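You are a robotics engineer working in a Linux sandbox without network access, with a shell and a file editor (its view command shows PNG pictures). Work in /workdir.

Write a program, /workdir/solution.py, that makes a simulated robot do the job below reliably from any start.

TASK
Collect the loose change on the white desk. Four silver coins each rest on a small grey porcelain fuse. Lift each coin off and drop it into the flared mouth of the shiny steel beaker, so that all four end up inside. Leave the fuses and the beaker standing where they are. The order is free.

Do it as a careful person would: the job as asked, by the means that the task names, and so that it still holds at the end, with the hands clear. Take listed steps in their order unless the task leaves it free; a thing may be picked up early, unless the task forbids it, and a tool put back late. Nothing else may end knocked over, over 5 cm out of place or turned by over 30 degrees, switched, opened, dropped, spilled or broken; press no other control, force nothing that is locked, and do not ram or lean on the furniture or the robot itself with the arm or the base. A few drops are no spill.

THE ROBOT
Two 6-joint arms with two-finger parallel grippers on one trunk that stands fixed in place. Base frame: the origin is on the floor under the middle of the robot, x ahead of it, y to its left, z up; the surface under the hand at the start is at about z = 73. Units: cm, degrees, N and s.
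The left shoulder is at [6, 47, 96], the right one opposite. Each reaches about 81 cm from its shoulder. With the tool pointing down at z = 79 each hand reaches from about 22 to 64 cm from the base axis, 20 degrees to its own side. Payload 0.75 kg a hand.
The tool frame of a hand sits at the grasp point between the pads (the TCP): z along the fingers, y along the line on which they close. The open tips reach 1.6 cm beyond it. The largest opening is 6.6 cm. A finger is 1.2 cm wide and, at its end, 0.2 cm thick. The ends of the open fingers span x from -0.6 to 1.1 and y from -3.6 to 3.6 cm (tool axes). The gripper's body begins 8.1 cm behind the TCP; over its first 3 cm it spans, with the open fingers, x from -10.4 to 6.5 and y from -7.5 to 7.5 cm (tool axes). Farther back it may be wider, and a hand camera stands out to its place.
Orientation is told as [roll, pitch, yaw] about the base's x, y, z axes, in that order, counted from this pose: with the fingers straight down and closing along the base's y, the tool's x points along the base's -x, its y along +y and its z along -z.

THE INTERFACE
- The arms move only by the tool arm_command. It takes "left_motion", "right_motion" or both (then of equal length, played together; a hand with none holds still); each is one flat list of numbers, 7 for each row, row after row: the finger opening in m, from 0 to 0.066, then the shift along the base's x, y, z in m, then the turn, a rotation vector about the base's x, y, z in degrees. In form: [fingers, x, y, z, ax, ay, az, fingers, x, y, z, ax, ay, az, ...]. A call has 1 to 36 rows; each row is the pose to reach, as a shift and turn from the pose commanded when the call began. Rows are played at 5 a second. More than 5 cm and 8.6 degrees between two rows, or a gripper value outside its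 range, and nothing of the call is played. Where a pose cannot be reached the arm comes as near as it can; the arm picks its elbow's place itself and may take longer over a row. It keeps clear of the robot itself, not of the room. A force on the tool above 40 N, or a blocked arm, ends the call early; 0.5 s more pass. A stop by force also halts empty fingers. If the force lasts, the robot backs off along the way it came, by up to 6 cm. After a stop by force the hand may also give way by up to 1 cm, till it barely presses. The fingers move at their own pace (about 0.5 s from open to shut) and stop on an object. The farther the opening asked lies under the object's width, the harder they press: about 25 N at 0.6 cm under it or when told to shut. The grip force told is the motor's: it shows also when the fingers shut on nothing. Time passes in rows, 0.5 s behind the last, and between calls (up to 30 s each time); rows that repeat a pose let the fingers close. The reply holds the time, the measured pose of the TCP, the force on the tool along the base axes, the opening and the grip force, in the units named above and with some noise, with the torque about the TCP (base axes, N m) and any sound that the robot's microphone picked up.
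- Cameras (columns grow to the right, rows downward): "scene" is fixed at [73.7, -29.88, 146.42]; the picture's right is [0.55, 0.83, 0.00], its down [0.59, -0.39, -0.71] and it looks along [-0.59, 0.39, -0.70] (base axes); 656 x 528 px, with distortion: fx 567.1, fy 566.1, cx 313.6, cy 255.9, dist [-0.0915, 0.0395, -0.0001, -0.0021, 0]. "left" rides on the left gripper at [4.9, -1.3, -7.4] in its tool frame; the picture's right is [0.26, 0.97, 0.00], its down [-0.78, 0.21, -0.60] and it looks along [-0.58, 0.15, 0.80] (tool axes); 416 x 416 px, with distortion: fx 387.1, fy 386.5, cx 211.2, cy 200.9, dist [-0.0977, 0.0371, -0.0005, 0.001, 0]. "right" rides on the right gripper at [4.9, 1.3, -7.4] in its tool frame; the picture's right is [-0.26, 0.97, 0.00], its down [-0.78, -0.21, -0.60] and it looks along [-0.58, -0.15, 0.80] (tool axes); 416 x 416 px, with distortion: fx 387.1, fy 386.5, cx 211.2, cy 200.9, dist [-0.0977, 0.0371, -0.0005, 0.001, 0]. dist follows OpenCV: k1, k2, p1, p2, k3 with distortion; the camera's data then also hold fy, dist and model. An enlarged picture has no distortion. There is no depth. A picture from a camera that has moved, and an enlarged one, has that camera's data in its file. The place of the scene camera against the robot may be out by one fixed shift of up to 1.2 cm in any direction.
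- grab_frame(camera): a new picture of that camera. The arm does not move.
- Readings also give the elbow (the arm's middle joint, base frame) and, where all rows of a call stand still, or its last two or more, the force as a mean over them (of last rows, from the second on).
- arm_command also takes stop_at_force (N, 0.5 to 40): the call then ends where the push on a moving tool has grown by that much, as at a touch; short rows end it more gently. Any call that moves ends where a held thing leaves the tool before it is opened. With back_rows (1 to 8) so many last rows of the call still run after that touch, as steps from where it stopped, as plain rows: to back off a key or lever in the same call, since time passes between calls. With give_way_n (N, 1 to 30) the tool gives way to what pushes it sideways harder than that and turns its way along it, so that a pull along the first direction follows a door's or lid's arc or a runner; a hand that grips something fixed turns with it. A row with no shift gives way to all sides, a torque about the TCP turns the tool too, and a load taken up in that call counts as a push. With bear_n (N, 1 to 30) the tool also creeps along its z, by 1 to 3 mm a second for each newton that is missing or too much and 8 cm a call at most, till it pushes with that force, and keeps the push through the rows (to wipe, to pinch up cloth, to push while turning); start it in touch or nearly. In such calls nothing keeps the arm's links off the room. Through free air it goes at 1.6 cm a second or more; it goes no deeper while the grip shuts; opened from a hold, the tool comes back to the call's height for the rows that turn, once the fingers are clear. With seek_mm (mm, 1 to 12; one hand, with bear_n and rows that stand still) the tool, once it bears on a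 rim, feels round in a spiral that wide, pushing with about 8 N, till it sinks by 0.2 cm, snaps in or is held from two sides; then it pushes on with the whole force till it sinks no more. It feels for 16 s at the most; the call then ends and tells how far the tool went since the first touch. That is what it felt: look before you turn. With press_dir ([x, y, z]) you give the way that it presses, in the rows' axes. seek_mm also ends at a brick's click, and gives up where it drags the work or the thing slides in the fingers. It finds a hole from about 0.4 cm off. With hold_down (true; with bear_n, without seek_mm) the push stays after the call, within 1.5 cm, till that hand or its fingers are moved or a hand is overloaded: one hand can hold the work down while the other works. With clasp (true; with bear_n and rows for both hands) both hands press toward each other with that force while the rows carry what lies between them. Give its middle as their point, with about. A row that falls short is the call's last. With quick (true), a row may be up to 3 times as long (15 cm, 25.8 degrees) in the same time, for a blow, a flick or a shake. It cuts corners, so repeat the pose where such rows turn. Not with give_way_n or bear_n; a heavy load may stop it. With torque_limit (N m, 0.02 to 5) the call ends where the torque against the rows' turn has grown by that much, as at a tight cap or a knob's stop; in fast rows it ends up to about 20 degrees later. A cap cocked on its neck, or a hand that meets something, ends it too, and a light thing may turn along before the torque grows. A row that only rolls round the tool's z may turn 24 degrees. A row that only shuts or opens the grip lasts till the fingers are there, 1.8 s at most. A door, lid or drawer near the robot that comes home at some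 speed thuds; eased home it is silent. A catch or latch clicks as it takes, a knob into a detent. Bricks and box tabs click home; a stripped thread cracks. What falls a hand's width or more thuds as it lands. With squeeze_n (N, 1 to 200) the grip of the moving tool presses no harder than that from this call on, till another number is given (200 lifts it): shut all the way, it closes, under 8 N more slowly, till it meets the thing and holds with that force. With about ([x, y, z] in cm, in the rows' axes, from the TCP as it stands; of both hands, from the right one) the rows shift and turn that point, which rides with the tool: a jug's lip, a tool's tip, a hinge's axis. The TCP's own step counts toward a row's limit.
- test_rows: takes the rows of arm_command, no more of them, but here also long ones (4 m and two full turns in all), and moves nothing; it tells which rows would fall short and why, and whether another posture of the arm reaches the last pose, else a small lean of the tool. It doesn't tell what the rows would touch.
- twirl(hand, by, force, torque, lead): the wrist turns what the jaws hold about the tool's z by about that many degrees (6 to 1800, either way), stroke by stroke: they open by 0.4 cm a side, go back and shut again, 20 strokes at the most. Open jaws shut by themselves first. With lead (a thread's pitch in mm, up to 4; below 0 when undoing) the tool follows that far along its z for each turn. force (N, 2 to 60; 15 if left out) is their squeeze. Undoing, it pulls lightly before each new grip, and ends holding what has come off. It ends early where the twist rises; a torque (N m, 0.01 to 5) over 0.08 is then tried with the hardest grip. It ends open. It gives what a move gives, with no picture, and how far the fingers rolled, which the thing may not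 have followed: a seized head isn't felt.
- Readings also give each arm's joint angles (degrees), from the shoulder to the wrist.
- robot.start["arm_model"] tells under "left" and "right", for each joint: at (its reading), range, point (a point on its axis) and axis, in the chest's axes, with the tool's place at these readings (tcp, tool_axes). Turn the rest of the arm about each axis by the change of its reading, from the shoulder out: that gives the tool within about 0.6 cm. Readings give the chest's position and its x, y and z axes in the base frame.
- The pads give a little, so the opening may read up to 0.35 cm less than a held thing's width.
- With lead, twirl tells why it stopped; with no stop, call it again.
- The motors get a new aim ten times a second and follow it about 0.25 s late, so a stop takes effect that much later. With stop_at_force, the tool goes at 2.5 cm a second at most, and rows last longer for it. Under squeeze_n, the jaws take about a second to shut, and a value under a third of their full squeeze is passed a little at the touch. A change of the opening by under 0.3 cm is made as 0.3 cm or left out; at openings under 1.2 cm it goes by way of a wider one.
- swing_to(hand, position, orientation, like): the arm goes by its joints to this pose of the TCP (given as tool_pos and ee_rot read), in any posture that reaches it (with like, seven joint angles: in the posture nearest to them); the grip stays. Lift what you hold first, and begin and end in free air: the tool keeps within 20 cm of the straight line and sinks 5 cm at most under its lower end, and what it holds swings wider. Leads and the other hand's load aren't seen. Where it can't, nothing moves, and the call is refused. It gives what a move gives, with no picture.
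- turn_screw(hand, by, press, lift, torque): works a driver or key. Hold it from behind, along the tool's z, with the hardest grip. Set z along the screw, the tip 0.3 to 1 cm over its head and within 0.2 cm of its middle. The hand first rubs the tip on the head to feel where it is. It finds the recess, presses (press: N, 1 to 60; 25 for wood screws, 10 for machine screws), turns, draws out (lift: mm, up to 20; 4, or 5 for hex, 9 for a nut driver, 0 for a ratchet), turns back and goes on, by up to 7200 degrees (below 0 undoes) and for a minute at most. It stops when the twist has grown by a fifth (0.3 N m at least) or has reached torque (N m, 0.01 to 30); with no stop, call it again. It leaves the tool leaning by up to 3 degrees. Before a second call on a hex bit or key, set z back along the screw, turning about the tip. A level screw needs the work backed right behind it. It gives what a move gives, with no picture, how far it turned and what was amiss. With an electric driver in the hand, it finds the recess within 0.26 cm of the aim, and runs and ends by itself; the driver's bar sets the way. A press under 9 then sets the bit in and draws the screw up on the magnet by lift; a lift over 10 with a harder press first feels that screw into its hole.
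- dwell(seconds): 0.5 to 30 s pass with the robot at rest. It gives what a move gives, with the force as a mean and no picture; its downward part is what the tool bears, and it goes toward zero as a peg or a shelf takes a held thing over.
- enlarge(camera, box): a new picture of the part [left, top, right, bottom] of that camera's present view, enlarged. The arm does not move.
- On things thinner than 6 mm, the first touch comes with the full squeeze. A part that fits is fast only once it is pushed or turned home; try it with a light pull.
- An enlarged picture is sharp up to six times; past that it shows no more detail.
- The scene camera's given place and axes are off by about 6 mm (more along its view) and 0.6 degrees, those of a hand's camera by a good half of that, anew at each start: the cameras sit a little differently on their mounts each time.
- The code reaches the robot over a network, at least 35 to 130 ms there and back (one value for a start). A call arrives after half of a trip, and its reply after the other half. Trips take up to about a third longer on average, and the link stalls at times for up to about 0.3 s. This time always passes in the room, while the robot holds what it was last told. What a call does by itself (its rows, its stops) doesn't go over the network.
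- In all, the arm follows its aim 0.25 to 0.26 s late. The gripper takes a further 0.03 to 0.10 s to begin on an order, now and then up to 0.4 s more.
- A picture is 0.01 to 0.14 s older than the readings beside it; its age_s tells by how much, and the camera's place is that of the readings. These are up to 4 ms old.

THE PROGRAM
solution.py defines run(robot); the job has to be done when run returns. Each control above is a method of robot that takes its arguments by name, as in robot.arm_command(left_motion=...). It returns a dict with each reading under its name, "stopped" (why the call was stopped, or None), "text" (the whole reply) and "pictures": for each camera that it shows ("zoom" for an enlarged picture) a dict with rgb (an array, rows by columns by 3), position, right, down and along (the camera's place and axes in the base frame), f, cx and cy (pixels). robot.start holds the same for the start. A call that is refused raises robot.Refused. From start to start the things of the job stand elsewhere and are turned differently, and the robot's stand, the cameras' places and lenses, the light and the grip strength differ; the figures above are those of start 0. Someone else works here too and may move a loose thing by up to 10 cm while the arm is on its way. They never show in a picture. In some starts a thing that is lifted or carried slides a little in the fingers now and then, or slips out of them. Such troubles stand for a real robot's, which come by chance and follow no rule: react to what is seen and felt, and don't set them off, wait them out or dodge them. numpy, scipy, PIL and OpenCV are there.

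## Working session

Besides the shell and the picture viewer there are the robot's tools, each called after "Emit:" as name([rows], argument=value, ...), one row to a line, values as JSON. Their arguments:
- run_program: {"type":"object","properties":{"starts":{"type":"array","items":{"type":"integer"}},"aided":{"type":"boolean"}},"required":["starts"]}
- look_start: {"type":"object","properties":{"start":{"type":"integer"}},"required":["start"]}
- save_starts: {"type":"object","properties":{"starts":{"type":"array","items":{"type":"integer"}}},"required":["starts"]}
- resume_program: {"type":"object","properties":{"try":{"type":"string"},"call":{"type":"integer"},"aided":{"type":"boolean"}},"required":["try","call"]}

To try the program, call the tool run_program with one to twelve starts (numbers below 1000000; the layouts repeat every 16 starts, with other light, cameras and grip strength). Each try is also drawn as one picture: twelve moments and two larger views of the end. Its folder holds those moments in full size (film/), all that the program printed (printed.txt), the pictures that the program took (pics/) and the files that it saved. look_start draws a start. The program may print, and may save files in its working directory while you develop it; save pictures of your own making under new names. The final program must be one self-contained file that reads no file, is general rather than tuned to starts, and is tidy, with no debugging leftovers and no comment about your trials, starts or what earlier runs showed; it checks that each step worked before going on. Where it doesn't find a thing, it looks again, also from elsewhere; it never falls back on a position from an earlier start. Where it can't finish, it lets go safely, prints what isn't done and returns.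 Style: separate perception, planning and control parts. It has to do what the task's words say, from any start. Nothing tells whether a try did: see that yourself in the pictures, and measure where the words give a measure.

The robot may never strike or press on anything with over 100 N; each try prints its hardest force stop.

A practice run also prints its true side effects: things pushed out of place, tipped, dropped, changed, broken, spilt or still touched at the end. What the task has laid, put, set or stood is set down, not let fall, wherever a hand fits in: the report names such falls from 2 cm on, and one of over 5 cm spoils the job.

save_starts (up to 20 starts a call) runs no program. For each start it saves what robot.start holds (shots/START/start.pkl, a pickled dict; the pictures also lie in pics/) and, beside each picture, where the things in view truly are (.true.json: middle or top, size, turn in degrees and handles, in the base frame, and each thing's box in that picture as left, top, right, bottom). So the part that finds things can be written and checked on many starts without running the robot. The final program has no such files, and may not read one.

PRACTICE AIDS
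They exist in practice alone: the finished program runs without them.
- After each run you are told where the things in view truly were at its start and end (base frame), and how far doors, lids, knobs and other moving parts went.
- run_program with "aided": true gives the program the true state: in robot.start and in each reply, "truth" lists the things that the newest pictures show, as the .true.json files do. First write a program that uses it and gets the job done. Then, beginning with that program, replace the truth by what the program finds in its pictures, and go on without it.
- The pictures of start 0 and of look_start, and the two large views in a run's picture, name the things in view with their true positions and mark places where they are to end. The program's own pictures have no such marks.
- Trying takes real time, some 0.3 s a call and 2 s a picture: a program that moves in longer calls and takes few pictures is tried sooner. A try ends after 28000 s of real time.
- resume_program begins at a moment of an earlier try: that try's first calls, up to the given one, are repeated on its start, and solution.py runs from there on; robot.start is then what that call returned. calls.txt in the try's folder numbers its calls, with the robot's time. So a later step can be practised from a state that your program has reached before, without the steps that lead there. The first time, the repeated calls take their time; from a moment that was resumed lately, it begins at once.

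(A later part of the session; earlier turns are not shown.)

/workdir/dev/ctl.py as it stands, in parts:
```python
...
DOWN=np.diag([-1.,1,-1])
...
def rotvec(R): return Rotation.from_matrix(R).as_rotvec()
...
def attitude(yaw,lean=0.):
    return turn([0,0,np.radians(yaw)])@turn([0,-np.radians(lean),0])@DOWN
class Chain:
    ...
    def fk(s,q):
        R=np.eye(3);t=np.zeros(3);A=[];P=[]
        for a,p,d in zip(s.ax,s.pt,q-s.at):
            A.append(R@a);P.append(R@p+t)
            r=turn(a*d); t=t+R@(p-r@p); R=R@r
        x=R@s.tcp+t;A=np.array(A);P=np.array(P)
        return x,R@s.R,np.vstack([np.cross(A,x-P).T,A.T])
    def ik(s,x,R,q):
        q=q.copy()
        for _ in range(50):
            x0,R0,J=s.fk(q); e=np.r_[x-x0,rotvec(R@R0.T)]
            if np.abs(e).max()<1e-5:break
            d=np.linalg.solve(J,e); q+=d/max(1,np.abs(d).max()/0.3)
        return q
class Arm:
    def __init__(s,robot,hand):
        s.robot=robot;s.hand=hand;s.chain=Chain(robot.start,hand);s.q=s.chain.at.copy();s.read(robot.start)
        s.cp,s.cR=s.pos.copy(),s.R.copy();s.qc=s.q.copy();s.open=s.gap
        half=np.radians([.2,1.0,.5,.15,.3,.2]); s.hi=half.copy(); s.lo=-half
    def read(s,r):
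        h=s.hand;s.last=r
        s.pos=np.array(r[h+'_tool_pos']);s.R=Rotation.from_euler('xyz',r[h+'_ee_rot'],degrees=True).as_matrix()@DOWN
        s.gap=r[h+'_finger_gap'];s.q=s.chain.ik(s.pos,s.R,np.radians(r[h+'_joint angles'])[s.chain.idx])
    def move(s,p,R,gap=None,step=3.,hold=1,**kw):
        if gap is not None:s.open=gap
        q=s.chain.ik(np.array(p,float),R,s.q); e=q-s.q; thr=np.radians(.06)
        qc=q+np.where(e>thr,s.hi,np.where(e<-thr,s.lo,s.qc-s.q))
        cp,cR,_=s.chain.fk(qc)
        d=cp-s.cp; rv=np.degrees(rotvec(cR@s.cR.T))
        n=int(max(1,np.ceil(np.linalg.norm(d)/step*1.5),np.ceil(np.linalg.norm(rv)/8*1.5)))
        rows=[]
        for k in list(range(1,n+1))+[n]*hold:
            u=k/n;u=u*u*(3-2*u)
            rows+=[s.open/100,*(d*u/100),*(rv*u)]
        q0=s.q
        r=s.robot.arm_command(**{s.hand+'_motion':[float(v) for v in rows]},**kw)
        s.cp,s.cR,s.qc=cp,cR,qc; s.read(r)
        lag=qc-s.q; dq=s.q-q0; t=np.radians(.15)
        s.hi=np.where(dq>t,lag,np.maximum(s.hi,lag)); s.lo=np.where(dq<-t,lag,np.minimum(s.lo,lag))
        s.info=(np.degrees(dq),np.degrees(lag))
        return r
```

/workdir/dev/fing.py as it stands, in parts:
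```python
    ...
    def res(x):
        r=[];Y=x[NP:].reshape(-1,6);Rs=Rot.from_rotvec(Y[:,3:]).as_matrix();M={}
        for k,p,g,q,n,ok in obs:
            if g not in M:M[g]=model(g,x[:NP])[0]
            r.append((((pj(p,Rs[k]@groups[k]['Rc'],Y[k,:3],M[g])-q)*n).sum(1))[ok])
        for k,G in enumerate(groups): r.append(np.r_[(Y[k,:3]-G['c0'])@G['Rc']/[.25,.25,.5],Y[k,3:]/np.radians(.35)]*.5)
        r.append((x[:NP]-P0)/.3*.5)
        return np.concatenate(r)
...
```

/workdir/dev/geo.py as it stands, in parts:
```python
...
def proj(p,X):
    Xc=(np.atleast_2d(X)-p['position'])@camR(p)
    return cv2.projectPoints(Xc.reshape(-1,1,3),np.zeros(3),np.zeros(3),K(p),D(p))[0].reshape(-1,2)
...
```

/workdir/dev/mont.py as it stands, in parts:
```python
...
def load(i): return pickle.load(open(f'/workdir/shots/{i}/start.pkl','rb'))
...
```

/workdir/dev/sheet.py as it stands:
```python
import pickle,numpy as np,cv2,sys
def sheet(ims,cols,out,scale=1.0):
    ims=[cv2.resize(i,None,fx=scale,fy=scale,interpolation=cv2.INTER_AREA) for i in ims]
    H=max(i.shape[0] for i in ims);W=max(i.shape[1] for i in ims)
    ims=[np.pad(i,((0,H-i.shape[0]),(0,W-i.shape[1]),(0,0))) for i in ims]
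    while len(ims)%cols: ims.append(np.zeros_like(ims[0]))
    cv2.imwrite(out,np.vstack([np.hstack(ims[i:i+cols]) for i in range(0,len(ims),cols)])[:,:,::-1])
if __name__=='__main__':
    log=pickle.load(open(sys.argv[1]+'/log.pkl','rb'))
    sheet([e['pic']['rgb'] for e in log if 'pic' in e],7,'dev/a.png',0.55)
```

```bash
cd /workdir; sed -i 's|r.append((x\[:NP\]-P0)/.3\*.5)|r.append((x[:NP]-P0)/np.array([1,.3,.002,1,.3,.002,1,.3,.002,1,1,1,1])*.5)|' dev/fing.py; echo "pickle.dump({G['name']:(x[NP+6*k:NP+3+6*k],Rot.from_rotvec(x[NP+3+6*k:NP+6+6*k]).as_matrix()@G['Rc']) for k,G in enumerate(groups)},open('/workdir/dev/mounts.pkl','wb'))" >> dev/fing.py; python3 dev/fing.py
cat > dev/ring.py <<'E'
import sys; sys.path.insert(0,'/workdir/dev')
from geo import *
from scipy.optimize import least_squares
from scipy.ndimage import map_coordinates,gaussian_filter,gaussian_filter1d
np.set_printoptions(precision=2,suppress=True,linewidth=200)
RING=1.28
def px(p,Y):
    x=Y[...,:2]/Y[...,2:];r=(x*x).sum(-1)[...,None];k1,k2,p1,p2,_=p['dist'];xy=x[...,:1]*x[...,1:]
    x=x*(1+k1*r+k2*r*r)+2*xy*[p1,p2]+(r+2*x*x)*[p2,p1]
    return x*[p['f'],p['fy']]+[p['cx'],p['cy']]
def basis(n):
    a=np.cross(n,[0,1,0]);a/=np.linalg.norm(a);return a,np.cross(n,a)
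def fit(p,c,n,free=True):
    L=np.log(p['rgb'].mean(2)+8);n0=n
    for it,W in enumerate((.3,.2,.1,.1)):
        a,b=basis(n);th=np.arange(256)*2*np.pi/256;d=np.cos(th)[:,None]*a+np.sin(th)[:,None]*b
        rr=np.arange(RING-.5,RING+.5,.01);u=px(p,c+rr[None,:,None]*d[:,None])
        f=map_coordinates(L,[u[...,1],u[...,0]],order=3,mode='nearest');f=gaussian_filter1d(f,2,axis=0,mode='wrap')[::4];d=d[::4]
        s=gaussian_filter1d(f,4,axis=1,order=2);s[:,np.abs(rr-RING)>W]=-9;i=s.argmax(1);k=np.arange(len(i))
        l,m,r=s[k,i-1],s[k,i],s[k,i+1];ok=(l>-9)&(r>-9)&(m>0);r_=rr[i]+.01*.5*(l-r)/(l-2*m+r)
        rays=(c+r_[:,None]*d)[ok]
        def res(x):
            nn=n+x[3]*a+x[4]*b;nn/=np.linalg.norm(nn);P=rays*((x[:3]@nn)/(rays@nn))[:,None]
            return np.r_[np.linalg.norm(P-x[:3],axis=1)-RING,(nn-n0)*(.01 if free and it>0 else 1)]
        o=least_squares(res,np.r_[c,0,0],loss='cauchy',f_scale=(.05,.02,.01,.01)[it]);c=o.x[:3];n=n+o.x[3]*a+o.x[4]*b;n/=np.linalg.norm(n)
    return c,n,np.median(np.abs(o.fun[:-3])),(np.abs(o.fun[:-3])<.03).sum()/64
def coarse(p,c,n):
    L=np.log(p['rgb'].mean(2)+8);a,b=basis(n);s=.04;g=np.arange(-100,101)*s;u=px(p,c+g[None,:,None]*a+g[:,None,None]*b)
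    I=map_coordinates(L,[u[...,1],u[...,0]],order=1,mode='nearest').astype('f4')
    H=cv2.Laplacian(gaussian_filter(I,1.2),cv2.CV_32F);H=np.tanh(H/.01);best=[]
    for k in np.arange(.8,1.25,.02):
        yy,xx=np.mgrid[-45:46,-45:46];T=np.exp(-(np.hypot(xx,yy)-RING*k/s)**2/2).astype('f4');T/=T.sum()
        S=cv2.filter2D(H,-1,T);i,j=np.unravel_index(S.argmax(),S.shape);best.append((S.max(),k,g[j],g[i]))
    sc,k,x,y=max(best);return (c+x*a+y*b)/k,sc
if __name__=='__main__':
  M=pickle.load(open('/workdir/dev/mounts.pkl','rb'))
  for st in(0,1,7):
    log=pickle.load(open(f'/workdir/runs/004_start{st}/log.pkl','rb'))
    for e in log:
        if e['tag']!='coin' or e['h']>20:continue
        p=e['pic'];cm,Rm=M[st,e['hand']];Rc=e['R']@Rm;pc=e['pos']+e['R']@cm
        T=e['target']+[0,0,.1];c,sc=coarse(p,(T-pc)@Rc,Rc[2]);c,n,med,fr=fit(p,c,Rc[2])
        nw=Rc@n;E=Rot.align_vectors([[0,0,1]],[nw])[0].as_matrix()
        print(st,e['hand'][0],e['h'],f'{sc:.2f} {med:.3f} {fr:.2f}','tilt',np.degrees(nw[:2]),'tool',np.degrees((Rm@n)[:2]),'raw',pc+Rc@c-T,'cor',e['pos']+E@(pc+Rc@c-e['pos'])-T)
E
python3 dev/ring.py
```

```text
8 0.11764566815070143 [ 0.801  0.004  1.603 -0.185 -0.009  1.593  0.786  0.179  1.6   -0.312  0.077  0.219  0.395]
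5 0.10635406770978423 [ 0.859  0.004  1.603 -0.141 -0.008  1.595  0.829  0.191  1.6   -0.354  0.096  0.209  0.421]
3 0.052653000295512925 [ 0.893  0.004  1.603 -0.107 -0.008  1.595  0.865  0.186  1.6   -0.357  0.098  0.205  0.427]
3 0.020896776929506602 [ 0.894  0.004  1.603 -0.105 -0.008  1.596  0.866  0.187  1.6   -0.358  0.098  0.205  0.425]
(0, 'right') [ 5.104  1.585 -7.749] [ 0.354 -0.039 -0.604 -0.205  0.191 -0.479]
(0, 'left') [ 5.304 -1.332 -7.536] [-0.091 -0.185 -0.358  0.21   0.169  0.191]
(1, 'right') [ 4.211  1.366 -6.798] [ 0.202  0.094  0.75  -0.312  0.098  0.144]
(1, 'left') [ 4.916 -0.984 -7.77 ] [ 0.3    0.228 -0.335 -0.139 -0.042 -0.02 ]
(7, 'right') [ 5.345  1.427 -7.801] [-0.012 -0.197 -0.743  0.017 -0.218  0.045]
(7, 'left') [ 5.093 -1.634 -6.746] [-0.26  -0.574  0.42   0.133  0.374 -0.177]
[-0.108 -0.011  0.123 -0.01   0.099 -0.406] [-0.08   0.008 -0.105  0.001  0.28   0.062] [0.266 0.262 0.539 0.206 0.551 0.465] [0.694 0.574 1.178 0.552 2.926 1.256]
0 r 12 0.78 0.007 0.69 tilt [ 9.42 -4.72] tool [-3.79 -9.59] raw [-0.13 -0.28  1.53] cor [ 1.58 -1.13  1.68]
0 r 7 0.75 0.007 0.72 tilt [-12.83 -12.72] tool [17.84 -0.9 ] raw [-0.39 -0.19  1.18] cor [-1.67 -1.45  1.56]
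0 r 3.5 0.69 0.007 0.70 tilt [-8.24 -4.61] tool [9.84 2.12] raw [-0.44 -0.12  0.81] cor [-0.78 -0.31  0.86]
0 r 12 0.79 0.009 0.67 tilt [10.22  1.19] tool [-7.24 -7.69] raw [-0.13 -0.24  1.66] cor [ 1.74 -0.02  1.81]
0 r 7 0.74 0.008 0.73 tilt [ -6.54 -14.24] tool [15.47 -2.7 ] raw [-0.35 -0.24  1.22] cor [-0.98 -1.61  1.54]
0 r 3.5 0.74 0.007 0.72 tilt [-5.25 -6.8 ] tool [8.88 0.04] raw [-0.42 -0.17  0.84] cor [-0.64 -0.45  0.89]
0 l 12 0.69 0.001 1.00 tilt [-2.91 -0.15] tool [ 2.62 -2.18] raw [ 0.46 -0.43  0.04] cor [-0.14 -0.46  0.03]
0 l 7 0.66 0.002 1.00 tilt [-2.87  0.14] tool [ 2.26 -1.54] raw [ 0.17 -0.49  0.  ] cor [-0.18 -0.48 -0.  ]
0 l 3.5 0.55 0.008 0.66 tilt [ 3.33 -7.24] tool [-6.13 -3.57] raw [-0.91 -0.05  1.72] cor [-0.83 -0.23  1.7 ]
0 l 12 0.76 0.002 1.00 tilt [-3.11  0.46] tool [ 2.4  -2.14] raw [ 0.32 -0.74 -0.01] cor [-0.32 -0.65 -0.01]
0 l 7 0.64 0.001 1.00 tilt [-2.93  0.83] tool [ 2.39 -1.56] raw [ 0.03 -0.74 -0.01] cor [-0.33 -0.64 -0.01]
0 l 3.5 0.59 0.001 1.00 tilt [-2.87  0.66] tool [ 2.02 -1.72] raw [-0.14 -0.67  0.  ] cor [-0.32 -0.62  0.  ]
1 r 12 0.76 0.008 0.67 tilt [13.87 -1.98] tool [-10.54  -8.63] raw [-0.91  0.32  1.81] cor [ 1.53 -0.03  1.9 ]
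1 r 7 0.71 0.007 0.67 tilt [5.39 8.07] tool [-8.87  3.84] raw [-0.77  0.02  1.22] cor [-0.25  0.8   1.26]
1 r 3.5 0.65 0.006 0.70 tilt [  1.36 -10.46] tool [ 4.81 -9.38] raw [-0.73 -0.21  1.19] cor [-0.68 -0.6   1.22]
1 r 12 0.50 0.004 0.52 tilt [-1.25 14.42] tool [-9.84 10.86] raw [-1.17  0.01  2.  ] cor [-1.39  2.57  2.35]
1 r 7 0.68 0.008 0.67 tilt [3.8  9.13] tool [-9.06  3.54] raw [-0.79 -0.21  1.2 ] cor [-0.41  0.69  1.21]
1 r 3.5 0.68 0.007 0.67 tilt [2.66 6.82] tool [-6.5   2.97] raw [-0.62 -0.36  0.85] cor [-0.5  -0.07  0.82]
1 l 12 0.81 0.003 1.00 tilt [ 3.07 -2.29] tool [-3.83 -0.19] raw [-0.35  0.97  0.1 ] cor [0.3  0.48 0.08]
1 l 7 0.74 0.007 0.69 tilt [ 1.14 13.01] tool [ 7.24 10.96] raw [-0.5   1.01  0.9 ] cor [-0.39  2.29  1.26]
1 l 3.5 0.68 0.006 0.70 tilt [-18.73  -0.82] tool [ 14.79 -12.14] raw [-0.37  0.95  1.05] cor [-1.05  0.92  1.24]
1 l 12 0.67 0.003 0.83 tilt [ 2.4  -1.78] tool [-3.51  0.79] raw [-0.11  1.21  0.11] cor [0.4  0.83 0.08]
1 l 7 0.73 0.006 0.66 tilt [-4.85 15.17] tool [14.66  5.91] raw [-0.26  1.24  0.8 ] cor [-0.77  2.82  1.38]
1 l 3.5 0.73 0.008 0.69 tilt [-3.28 10.57] tool [10.19  4.32] raw [-0.09  1.06  0.5 ] cor [-0.26  1.61  0.78]
7 r 12 0.76 0.002 1.00 tilt [ 0.74 -1.58] tool [ 1.13 -1.43] raw [-0.27  0.61  0.28] cor [-0.13  0.3   0.26]
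7 r 7 0.74 0.010 0.69 tilt [  2.14 -13.21] tool [  7.96 -10.79] raw [-0.8   0.16  1.75] cor [-0.61 -1.02  1.85]
7 r 3.5 0.70 0.009 0.70 tilt [-2.2  -9.62] tool [ 8.72 -5.14] raw [-0.67  0.14  1.16] cor [-0.76 -0.23  1.16]
7 r 12 0.79 0.007 0.69 tilt [12.15 -3.96] tool [ -3.58 -12.38] raw [-0.75  0.42  1.9 ] cor [ 1.52 -0.32  2.  ]
7 r 7 0.71 0.009 0.70 tilt [-11.27 -14.23] tool [17.95  1.92] raw [-0.75  0.24  1.35] cor [-1.81 -1.1   1.65]
7 r 3.5 0.69 0.007 0.73 tilt [-6.88 -6.84] tool [9.97 2.08] raw [-0.7   0.18  1.13] cor [-0.96 -0.08  1.22]
7 l 12 0.78 0.003 1.00 tilt [-0.52 -3.81] tool [-1.63 -3.73] raw [ 0.24  0.77 -0.02] cor [ 0.13 -0.03 -0.04]
7 l 7 0.79 0.001 1.00 tilt [-0.96 -2.54] tool [-0.4  -2.87] raw [ 0.15  0.37 -0.02] cor [ 0.04  0.07 -0.03]
7 l 3.5 0.71 0.008 0.69 tilt [0.48 6.52] tool [2.44 5.55] raw [-0.38  0.31  0.58] cor [-0.35  0.65  0.65]
7 l 12 0.83 0.002 1.00 tilt [-1.7  -1.79] tool [-0.43 -2.46] raw [ 0.52  0.71 -0.01] cor [ 0.17  0.34 -0.04]
7 l 7 0.72 0.007 0.61 tilt [7.12 3.09] tool [-2.76  7.29] raw [-0.2   0.68  1.24] cor [0.48 0.98 1.32]
7 l 3.5 0.71 0.007 0.64 tilt [7.15 0.4 ] tool [-4.79  5.52] raw [-0.3   0.5   0.97] cor [0.02 0.52 0.94]
```

```bash
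cd /workdir; python3 - <<'E'
s=open('dev/ctl.py').read()
i=s.index('class Arm')
s=s[:i]+'''class Arm:
    def __init__(s,robot,hand):
        s.robot=robot;s.hand=hand;s.chain=Chain(robot.start,hand);s.q=s.chain.at.copy();s.read(robot.start)
        s.cp,s.cR=s.pos.copy(),s.R.copy();s.qc=s.q.copy();s.open=s.gap
        s.half=np.radians([.2,1.05,.5,.2,.3,.25]); s.mid=np.zeros(6)
    def read(s,r):
        h=s.hand;s.last=r
        s.pos=np.array(r[h+'_tool_pos']);s.R=Rotation.from_euler('xyz',r[h+'_ee_rot'],degrees=True).as_matrix()@DOWN
        s.gap=r[h+'_finger_gap'];s.q=s.chain.ik(s.pos,s.R,np.radians(r[h+'_joint angles'])[s.chain.idx])
    def move(s,p,R,gap=None,**kw):
        return s.joints(s.chain.ik(np.array(p,float),R,s.q),gap,**kw)
    def nudge(s,d):
        J=s.chain.fk(s.q)[2]; q=s.q.copy(); q[3:5]+=np.linalg.solve(J[:2,3:5],d[:2]); return s.joints(q)
    def joints(s,q,gap=None,step=3.,hold=1,**kw):
        if gap is not None:s.open=gap
        e=q-s.q; way=np.sign(e)*(np.abs(e)>np.radians(.1))
        qc=q+s.mid+way*s.half
        cp,cR,_=s.chain.fk(qc)
        d=cp-s.cp; rv=np.degrees(rotvec(cR@s.cR.T))
        n=int(max(2,np.ceil(np.linalg.norm(d)/step*1.5),np.ceil(np.linalg.norm(rv)/8*1.5)))
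        rows=[]
        for k in list(range(1,n+1))+[n]*hold:
            u=k/n;u=u*u*(3-2*u)
            rows+=[s.open/100,*(d*u/100),*(rv*u)]
        q0=s.q
        r=s.robot.arm_command(**{s.hand+'_motion':[float(v) for v in rows]},**kw)
        s.cp,s.cR,s.qc=cp,cR,qc; s.read(r)
        lag=qc-s.q; dq=s.q-q0; t=np.radians(.15)
        moved=np.abs(dq)>t
        s.mid=np.where(moved,lag-np.sign(dq)*s.half,np.clip(s.mid,lag-s.half,lag+s.half))
        s.info=(np.degrees(dq),np.degrees(lag),np.degrees(e))
        return r
'''
open('dev/ctl.py','w').write(s)
E
cat > dev/t2.py <<'E'
def run(robot):
    np.set_printoptions(precision=2,suppress=True,linewidth=200)
    rng=np.random.default_rng(1);log=[]
    for hand,sg in(('right',-1),('left',1)):
        a=Arm(robot,hand)
        for k in range(4):
            c=np.array([rng.uniform(33,46),sg*rng.uniform(15,25),88.]);R=attitude(np.degrees(np.arctan2(c[1]-47*sg,c[0]-6)))
            a.move(c+[0,0,10],R);c+=np.r_[rng.normal(0,.7,2),0];a.move(c+[0,0,3],R);e0=a.pos-c-[0,0,3]
            c+=np.r_[rng.normal(0,.15,2),0];a.move(c,R);E=[e0,a.pos-c];I=[a.info]
            for i in range(3):
                a.nudge(c-a.pos);E.append(a.pos-c);I.append(a.info)
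            log.append((hand,E,I,np.degrees(rotvec(a.R@R.T))))
        a.move([30,sg*35,100],R)
    pickle.dump(log,open('log.pkl','wb'))
E
cat dev/ctl.py dev/t2.py > solution.py
```

```text
(no output)
```

Emit:
run_program(starts=[2,8], aided=true)

```text
start 2: the program ran to its end; ended at 79 s after 50 calls; force stops 0; side effects: none; picture: runs/005_start2/film.png
truly, at the start (base frame, cm): coin middle [44.0, -18.0, 77.4], turned -90.0 degrees; steel beaker middle [34.3, 6.0, 78.5], turned -1.0 degrees; coin middle [38.0, -10.0, 77.4], turned -90.0 degrees; coin middle [38.0, 14.0, 77.4], turned -90.0 degrees; coin middle [44.0, 22.0, 77.4], turned -90.0 degrees; porcelain fuse middle [38.0, -10.0, 75.1], turned -90.0 degrees; porcelain fuse middle [44.0, -18.0, 75.1], turned -90.0 degrees; porcelain fuse middle [38.0, 14.0, 75.1], turned -90.0 degrees; porcelain fuse middle [44.0, 22.0, 75.1], turned -90.0 degrees; keyboard right key middle [54.2, -7.6, 74.3], slid to -0.0 (shut 0.0, open 0.3); computer mouse middle [54.0, -24.0, 74.9], turned -10.0 degrees; keyboard left key middle [54.1, -3.8, 74.3], slid to -0.0 (shut 0.0, open 0.3); keyboard down key middle [56.3, -7.6, 74.3], slid to -0.0 (shut 0.0, open 0.3); keyboard fn key middle [53.5, 14.9, 74.3], slid to -0.0 (shut 0.0, open 0.3); keyboard ctrl key middle [53.4, 17.8, 74.3], slid to -0.0 (shut 0.0, open 0.3); keyboard alt key middle [53.6, 12.0, 74.3], slid to -0.0 (shut 0.0, open 0.3)
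truly, at the end (base frame, cm): coin middle [44.0, -18.0, 77.4], turned -90.0 degrees; steel beaker middle [34.3, 6.0, 78.5], turned -1.0 degrees; coin middle [38.0, -10.0, 77.4], turned -90.0 degrees; coin middle [38.0, 14.0, 77.4], turned -90.0 degrees; coin middle [44.0, 22.0, 77.4], turned -90.0 degrees; document folder middle [40.0, -49.8, 74.7], turned -88.0 degrees; porcelain fuse middle [44.0, 22.0, 75.1], turned -90.0 degrees; document folder middle [40.0, -49.8, 74.0], turned -90.0 degrees; document folder middle [40.0, -49.8, 73.3], turned -91.0 degrees; porcelain fuse middle [44.0, -18.0, 75.1], turned -90.0 degrees; porcelain fuse middle [38.0, 14.0, 75.1], turned -90.0 degrees; stapler arm middle [54.1, 46.9, 77.1], turned to -0.0 degrees (shut 0.0, open 9.0); sticky note pad middle [50.0, -50.0, 75.5], turned -65.0 degrees; porcelain fuse middle [38.0, -10.0, 75.1], turned -90.0 degrees; computer mouse middle [54.0, -24.0, 74.9], turned -10.0 degrees; ballpoint pen middle [56.0, 36.0, 73.5], turned -10.0 degrees
truly, parts that move: keyboard right key slides from 0 (shut) to 3 (open) mm: -0 at the start, -0 to -0 on the way, -0 at the end; keyboard left key slides from 0 (shut) to 3 (open) mm: -0 at the start, -0 to -0 on the way, -0 at the end; keyboard down key slides from 0 (shut) to 3 (open) mm: -0 at the start, -0 to -0 on the way, -0 at the end; keyboard fn key slides from 0 (shut) to 3 (open) mm: -0 at the start, -0 to -0 on the way, -0 at the end; keyboard ctrl key slides from 0 (shut) to 3 (open) mm: -0 at the start, -0 to -0 on the way, -0 at the end; keyboard alt key slides from 0 (shut) to 3 (open) mm: -0 at the start, -0 to -0 on the way, -0 at the end; enter key slides from 0 (shut) to 3 (open) mm: -0 at the start, -0 to -0 on the way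, -0 at the end; keyboard up key slides from 0 (shut) to 3 (open) mm: -0 at the start, -0 to -0 on the way, -0 at the end

start 8: the program ran to its end; ended at 73 s after 50 calls; force stops 0; side effects: none; picture: runs/005_start8/film.png
truly, at the start (base frame, cm): coin middle [49.0, -23.0, 77.4], turned -90.0 degrees; steel beaker middle [47.4, -2.2, 78.5], turned 89.0 degrees; coin middle [43.0, -15.0, 77.4], turned -90.0 degrees; coin middle [43.0, 9.0, 77.4], turned -90.0 degrees; coin middle [49.0, 17.0, 77.4], turned -90.0 degrees; porcelain fuse middle [43.0, -15.0, 75.1], turned -90.0 degrees; porcelain fuse middle [43.0, 9.0, 75.1], turned -90.0 degrees; porcelain fuse middle [49.0, 17.0, 75.1], turned -90.0 degrees; porcelain fuse middle [49.0, -23.0, 75.1], turned -90.0 degrees; keyboard ctrl key middle [58.4, 12.8, 74.3], slid to -0.0 (shut 0.0, open 0.3); keyboard fn key middle [58.5, 9.9, 74.3], slid to -0.0 (shut 0.0, open 0.3); keyboard alt key middle [58.6, 7.0, 74.3], slid to -0.0 (shut 0.0, open 0.3); keyboard right key middle [59.2, -12.6, 74.3], slid to -0.0 (shut 0.0, open 0.3); keyboard left key middle [59.1, -8.8, 74.3], slid to -0.0 (shut 0.0, open 0.3); keyboard shift key middle [60.5, 11.9, 74.3], slid to -0.0 (shut 0.0, open 0.3); keyboard y key middle [60.6, 8.5, 74.3], slid to -0.0 (shut 0.0, open 0.3)
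truly, at the end (base frame, cm): coin middle [49.0, -23.0, 77.4], turned -90.0 degrees; steel beaker middle [47.4, -2.2, 78.5], turned 89.0 degrees; coin middle [43.0, -15.0, 77.4], turned -90.0 degrees; coin middle [43.0, 9.0, 77.4], turned -90.0 degrees; coin middle [49.0, 17.0, 77.4], turned -90.0 degrees; porcelain fuse middle [49.0, -23.0, 75.1], turned -90.0 degrees; porcelain fuse middle [43.0, -15.0, 75.1], turned -90.0 degrees; document folder middle [45.0, -54.8, 74.7], turned -88.0 degrees; document folder middle [45.0, -54.8, 74.0], turned -90.0 degrees; porcelain fuse middle [49.0, 17.0, 75.1], turned -90.0 degrees; document folder middle [45.0, -54.8, 73.3], turned -91.0 degrees; stapler arm middle [59.1, 41.9, 77.1], turned to -0.0 degrees (shut 0.0, open 9.0); porcelain fuse middle [43.0, 9.0, 75.1], turned -90.0 degrees; computer mouse middle [59.0, -29.0, 74.9], turned -10.0 degrees; stapler middle [59.0, 42.0, 74.6], turned -30.0 degrees; ballpoint pen middle [61.0, 31.0, 73.5], turned -10.0 degrees
truly, parts that move: keyboard ctrl key slides from 0 (shut) to 3 (open) mm: -0 at the start, -0 to -0 on the way, -0 at the end; keyboard fn key slides from 0 (shut) to 3 (open) mm: -0 at the start, -0 to -0 on the way, -0 at the end; keyboard alt key slides from 0 (shut) to 3 (open) mm: -0 at the start, -0 to -0 on the way, -0 at the end; keyboard right key slides from 0 (shut) to 3 (open) mm: -0 at the start, -0 to -0 on the way, -0 at the end; keyboard left key slides from 0 (shut) to 3 (open) mm: -0 at the start, -0 to -0 on the way, -0 at the end; keyboard shift key slides from 0 (shut) to 3 (open) mm: -0 at the start, -0 to -0 on the way, -0 at the end; keyboard y key slides from 0 (shut) to 3 (open) mm: -0 at the start, -0 to -0 on the way, -0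 at the end; keyboard down key slides from 0 (shut) to 3 (open) mm: -0 at the start, -0 to -0 on the way, -0 at the end
```

```bash
cd /workdir; python3 - <<'E'
import pickle,glob,numpy as np
np.set_printoptions(precision=2,suppress=True,linewidth=200)
for f in sorted(glob.glob('runs/005*/log.pkl')):
    for h,E,I,r in pickle.load(open(f,'rb')):
        print(h[0],*[np.round(e*10,1) for e in E],r)
    for i in I: print('   want',i[2],'got',i[0],'lag',i[1])
E
```

```text
r [-2.3 -0.3 -2.5] [ 0.1 -1.4  0. ] [-0.1  1.2 -0.2] [-0.1 -0.6 -0.2] [ 0.2  0.7 -0.3] [ 0.44  0.06 -0.16]
r [-0.3 -0.6 -0.4] [ 0.2 -0.9  0.1] [-0.9  0.3  0.1] [-0.1  0.7  0.1] [-0.2 -1.4  0.3] [-0.22 -0.04  0.43]
r [-0.4 -0.8  0.4] [-0.9 -0.9 -0.4] [-0.5  0.2 -0.6] [ 0.5  0.3 -0.1] [ 0.1 -0.5  0.4] [-0.03 -0.28  0.67]
r [-0.  -1.6 -2.8] [-1.3 -0.3  0. ] [-0.  -0.2  0. ] [0.3 0.2 0.3] [0.4 0.4 0.9] [ 0.07 -0.35  0.16]
l [ 3.2 -2.   3.6] [ 0.2 -0.4  0.1] [-1.4  0.9 -0.1] [ 0.4 -0.5 -0.1] [-0.8  0.6 -0.8] [ 0.08 -0.05 -0.33]
l [ 1.6  0.3 -1. ] [-2.4  0.7 -0.2] [-0.6 -0.6 -0.5] [0.1 0.4 0. ] [ 0.4 -0.1  0.2] [-0.1  -0.85 -0.49]
l [ 1.4  2.9 -0.8] [-2.1 -1.7  0.5] [0.4 0.4 0.1] [-0.9 -1.2  0.4] [-0.1 -0.2  0.5] [ 0.71 -0.71 -0.92]
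l [ 1.  -2.3 -2.2] [ 0.1  0.6 -0.1] [-0.2  1.  -0.2] [ 0.3 -1.5  0.1] [-0.6  1.   0.3] [ 0.28  0.03 -0.56]
   want [ 0.01  2.52  2.39 -0.22 -4.51  0.07] got [-0.02  2.43  2.55 -0.34 -4.67 -0.05] lag [ 0.56  1.01 -0.28 -1.41 -0.11  1.24]
   want [ 0.    0.    0.    0.19 -0.08  0.  ] got [ 0.03  0.04 -0.04 -0.12  0.2   0.19] lag [ 0.5  -0.09 -0.74 -0.7  -0.09  0.92]
   want [ 0.    0.    0.    0.23 -0.22  0.  ] got [-0.01 -0.06  0.02  0.59 -0.56 -0.12] lag [ 0.54  0.01 -0.8  -1.06 -0.34  0.79]
   want [ 0.    0.    0.   -0.33  0.34  0.  ] got [ 0.05  0.01 -0.06 -0.59  0.75 -0.34] lag [ 0.48 -0.05 -0.72 -1.21 -0.16  1.01]
r [-1.1 -1.1 -2.8] [-0.   1.7  0.1] [-0.1 -0.4  0.1] [-0.3 -0.3  0.5] [1.8 1.3 0.3] [ 0.11 -0.53  0.24]
r [-0.6 -2.6 -0.3] [-0.9  0.6  0.6] [ 0.5 -0.7  0.6] [0.  0.2 0.6] [-0.2  0.4  0.6] [ 0.06 -0.08  0.13]
r [-1.   2.3  1.6] [ 0.8 -2.   1. ] [1.1 1.6 1. ] [-1.  -0.5  1.2] [0.5 0.1 1.2] [0.36 0.02 0.08]
r [-3.4 -2.9 -4.7] [-1.2 -0.7  0.8] [2.4 1.6 3.7] [-1.9 -0.5  3.1] [0.2 0.5 3. ] [-0.21 -0.35  0.46]
l [-2.4  2.5 -0.8] [-0.  -1.4  0.2] [-1.   1.3  0.8] [ 0.7 -1.1  0.9] [ 0.2  1.4 -1.1] [ 0.5   0.04 -0.23]
l [-2.7  2.7 -2. ] [ 0.5 -0.1 -1. ] [-1.1  0.2 -1. ] [ 0.9 -0.5 -0.9] [ 0.7 -0.4 -0.8] [0.28 0.01 0.01]
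l [-0.7  1.  -0.3] [-1.5 -1.3  0. ] [0.2 0.3 0.2] [ 0.1 -0.1  1.4] [ 1.4 -0.1  1.3] [-0.08 -0.58 -0.32]
l [-2.   0.3 -0.5] [ 1.6  0.9 -0.4] [-1.7  0.  -0.6] [ 1.7 -0.7 -0.6] [-0.2 -0.8 -0.5] [-0.1   0.2   0.34]
   want [ 0.04  3.09  1.94 -0.22 -5.03  0.9 ] got [ 0.05  3.24  1.79 -0.81 -5.04  1.26] lag [ 0.43  1.02  0.24 -0.88 -0.83  0.99]
   want [0.   0.   0.   0.58 0.21 0.  ] got [-0.01  0.02  0.01  0.95  0.56 -0.  ] lag [ 0.44 -0.05 -0.27 -0.85 -0.58  0.75]
   want [ 0.    0.    0.   -0.34 -0.38  0.  ] got [ 0.03 -0.    0.   -0.59 -0.9  -0.16] lag [ 0.4  -0.03 -0.26 -1.   -0.67  0.9 ]
   want [0.   0.   0.   0.17 0.51 0.  ] got [-0.02 -0.02  0.    0.47  0.41  0.03] lag [ 0.45 -0.01 -0.27 -0.89  0.03  1.12]
```

```bash
cd /workdir; python3 - <<'E'
import sys; sys.path.insert(0,'dev')
from sheet import *
from geo import *
ims=[]
def top(p,c):
    g=np.arange(-130,130)*.05;X=np.stack(np.broadcast_arrays(c[0]+g[None,:],c[1]+g[:,None],84.),-1)
    u=proj(p,X.reshape(-1,3)).reshape(260,260,2).astype('f4');im=cv2.remap(p['rgb'],u,None,cv2.INTER_CUBIC)
    return (255*(im/255.)**.7).astype('uint8')
for st in (0,1,7):
    log=pickle.load(open(f'runs/004_start{st}/log.pkl','rb'))
    for e in [e for e in log if e['tag']=='beaker']: ims.append(top(e['pic'],e['target']))
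for st in (0,1,2,5,7,8,11,12,13,14,15,6):
    s=pickle.load(open(f'shots/{st}/start.pkl','rb'));t=json.load(open(f'shots/{st}/pics/000_scene.true.json'))['things']
    ims.append(top(s['pictures']['scene'],[o['centre'] for o in t if 'beaker' in o['name']][0]))
sheet(ims,6,'dev/a.png')
E
```

```text
(no output)
```

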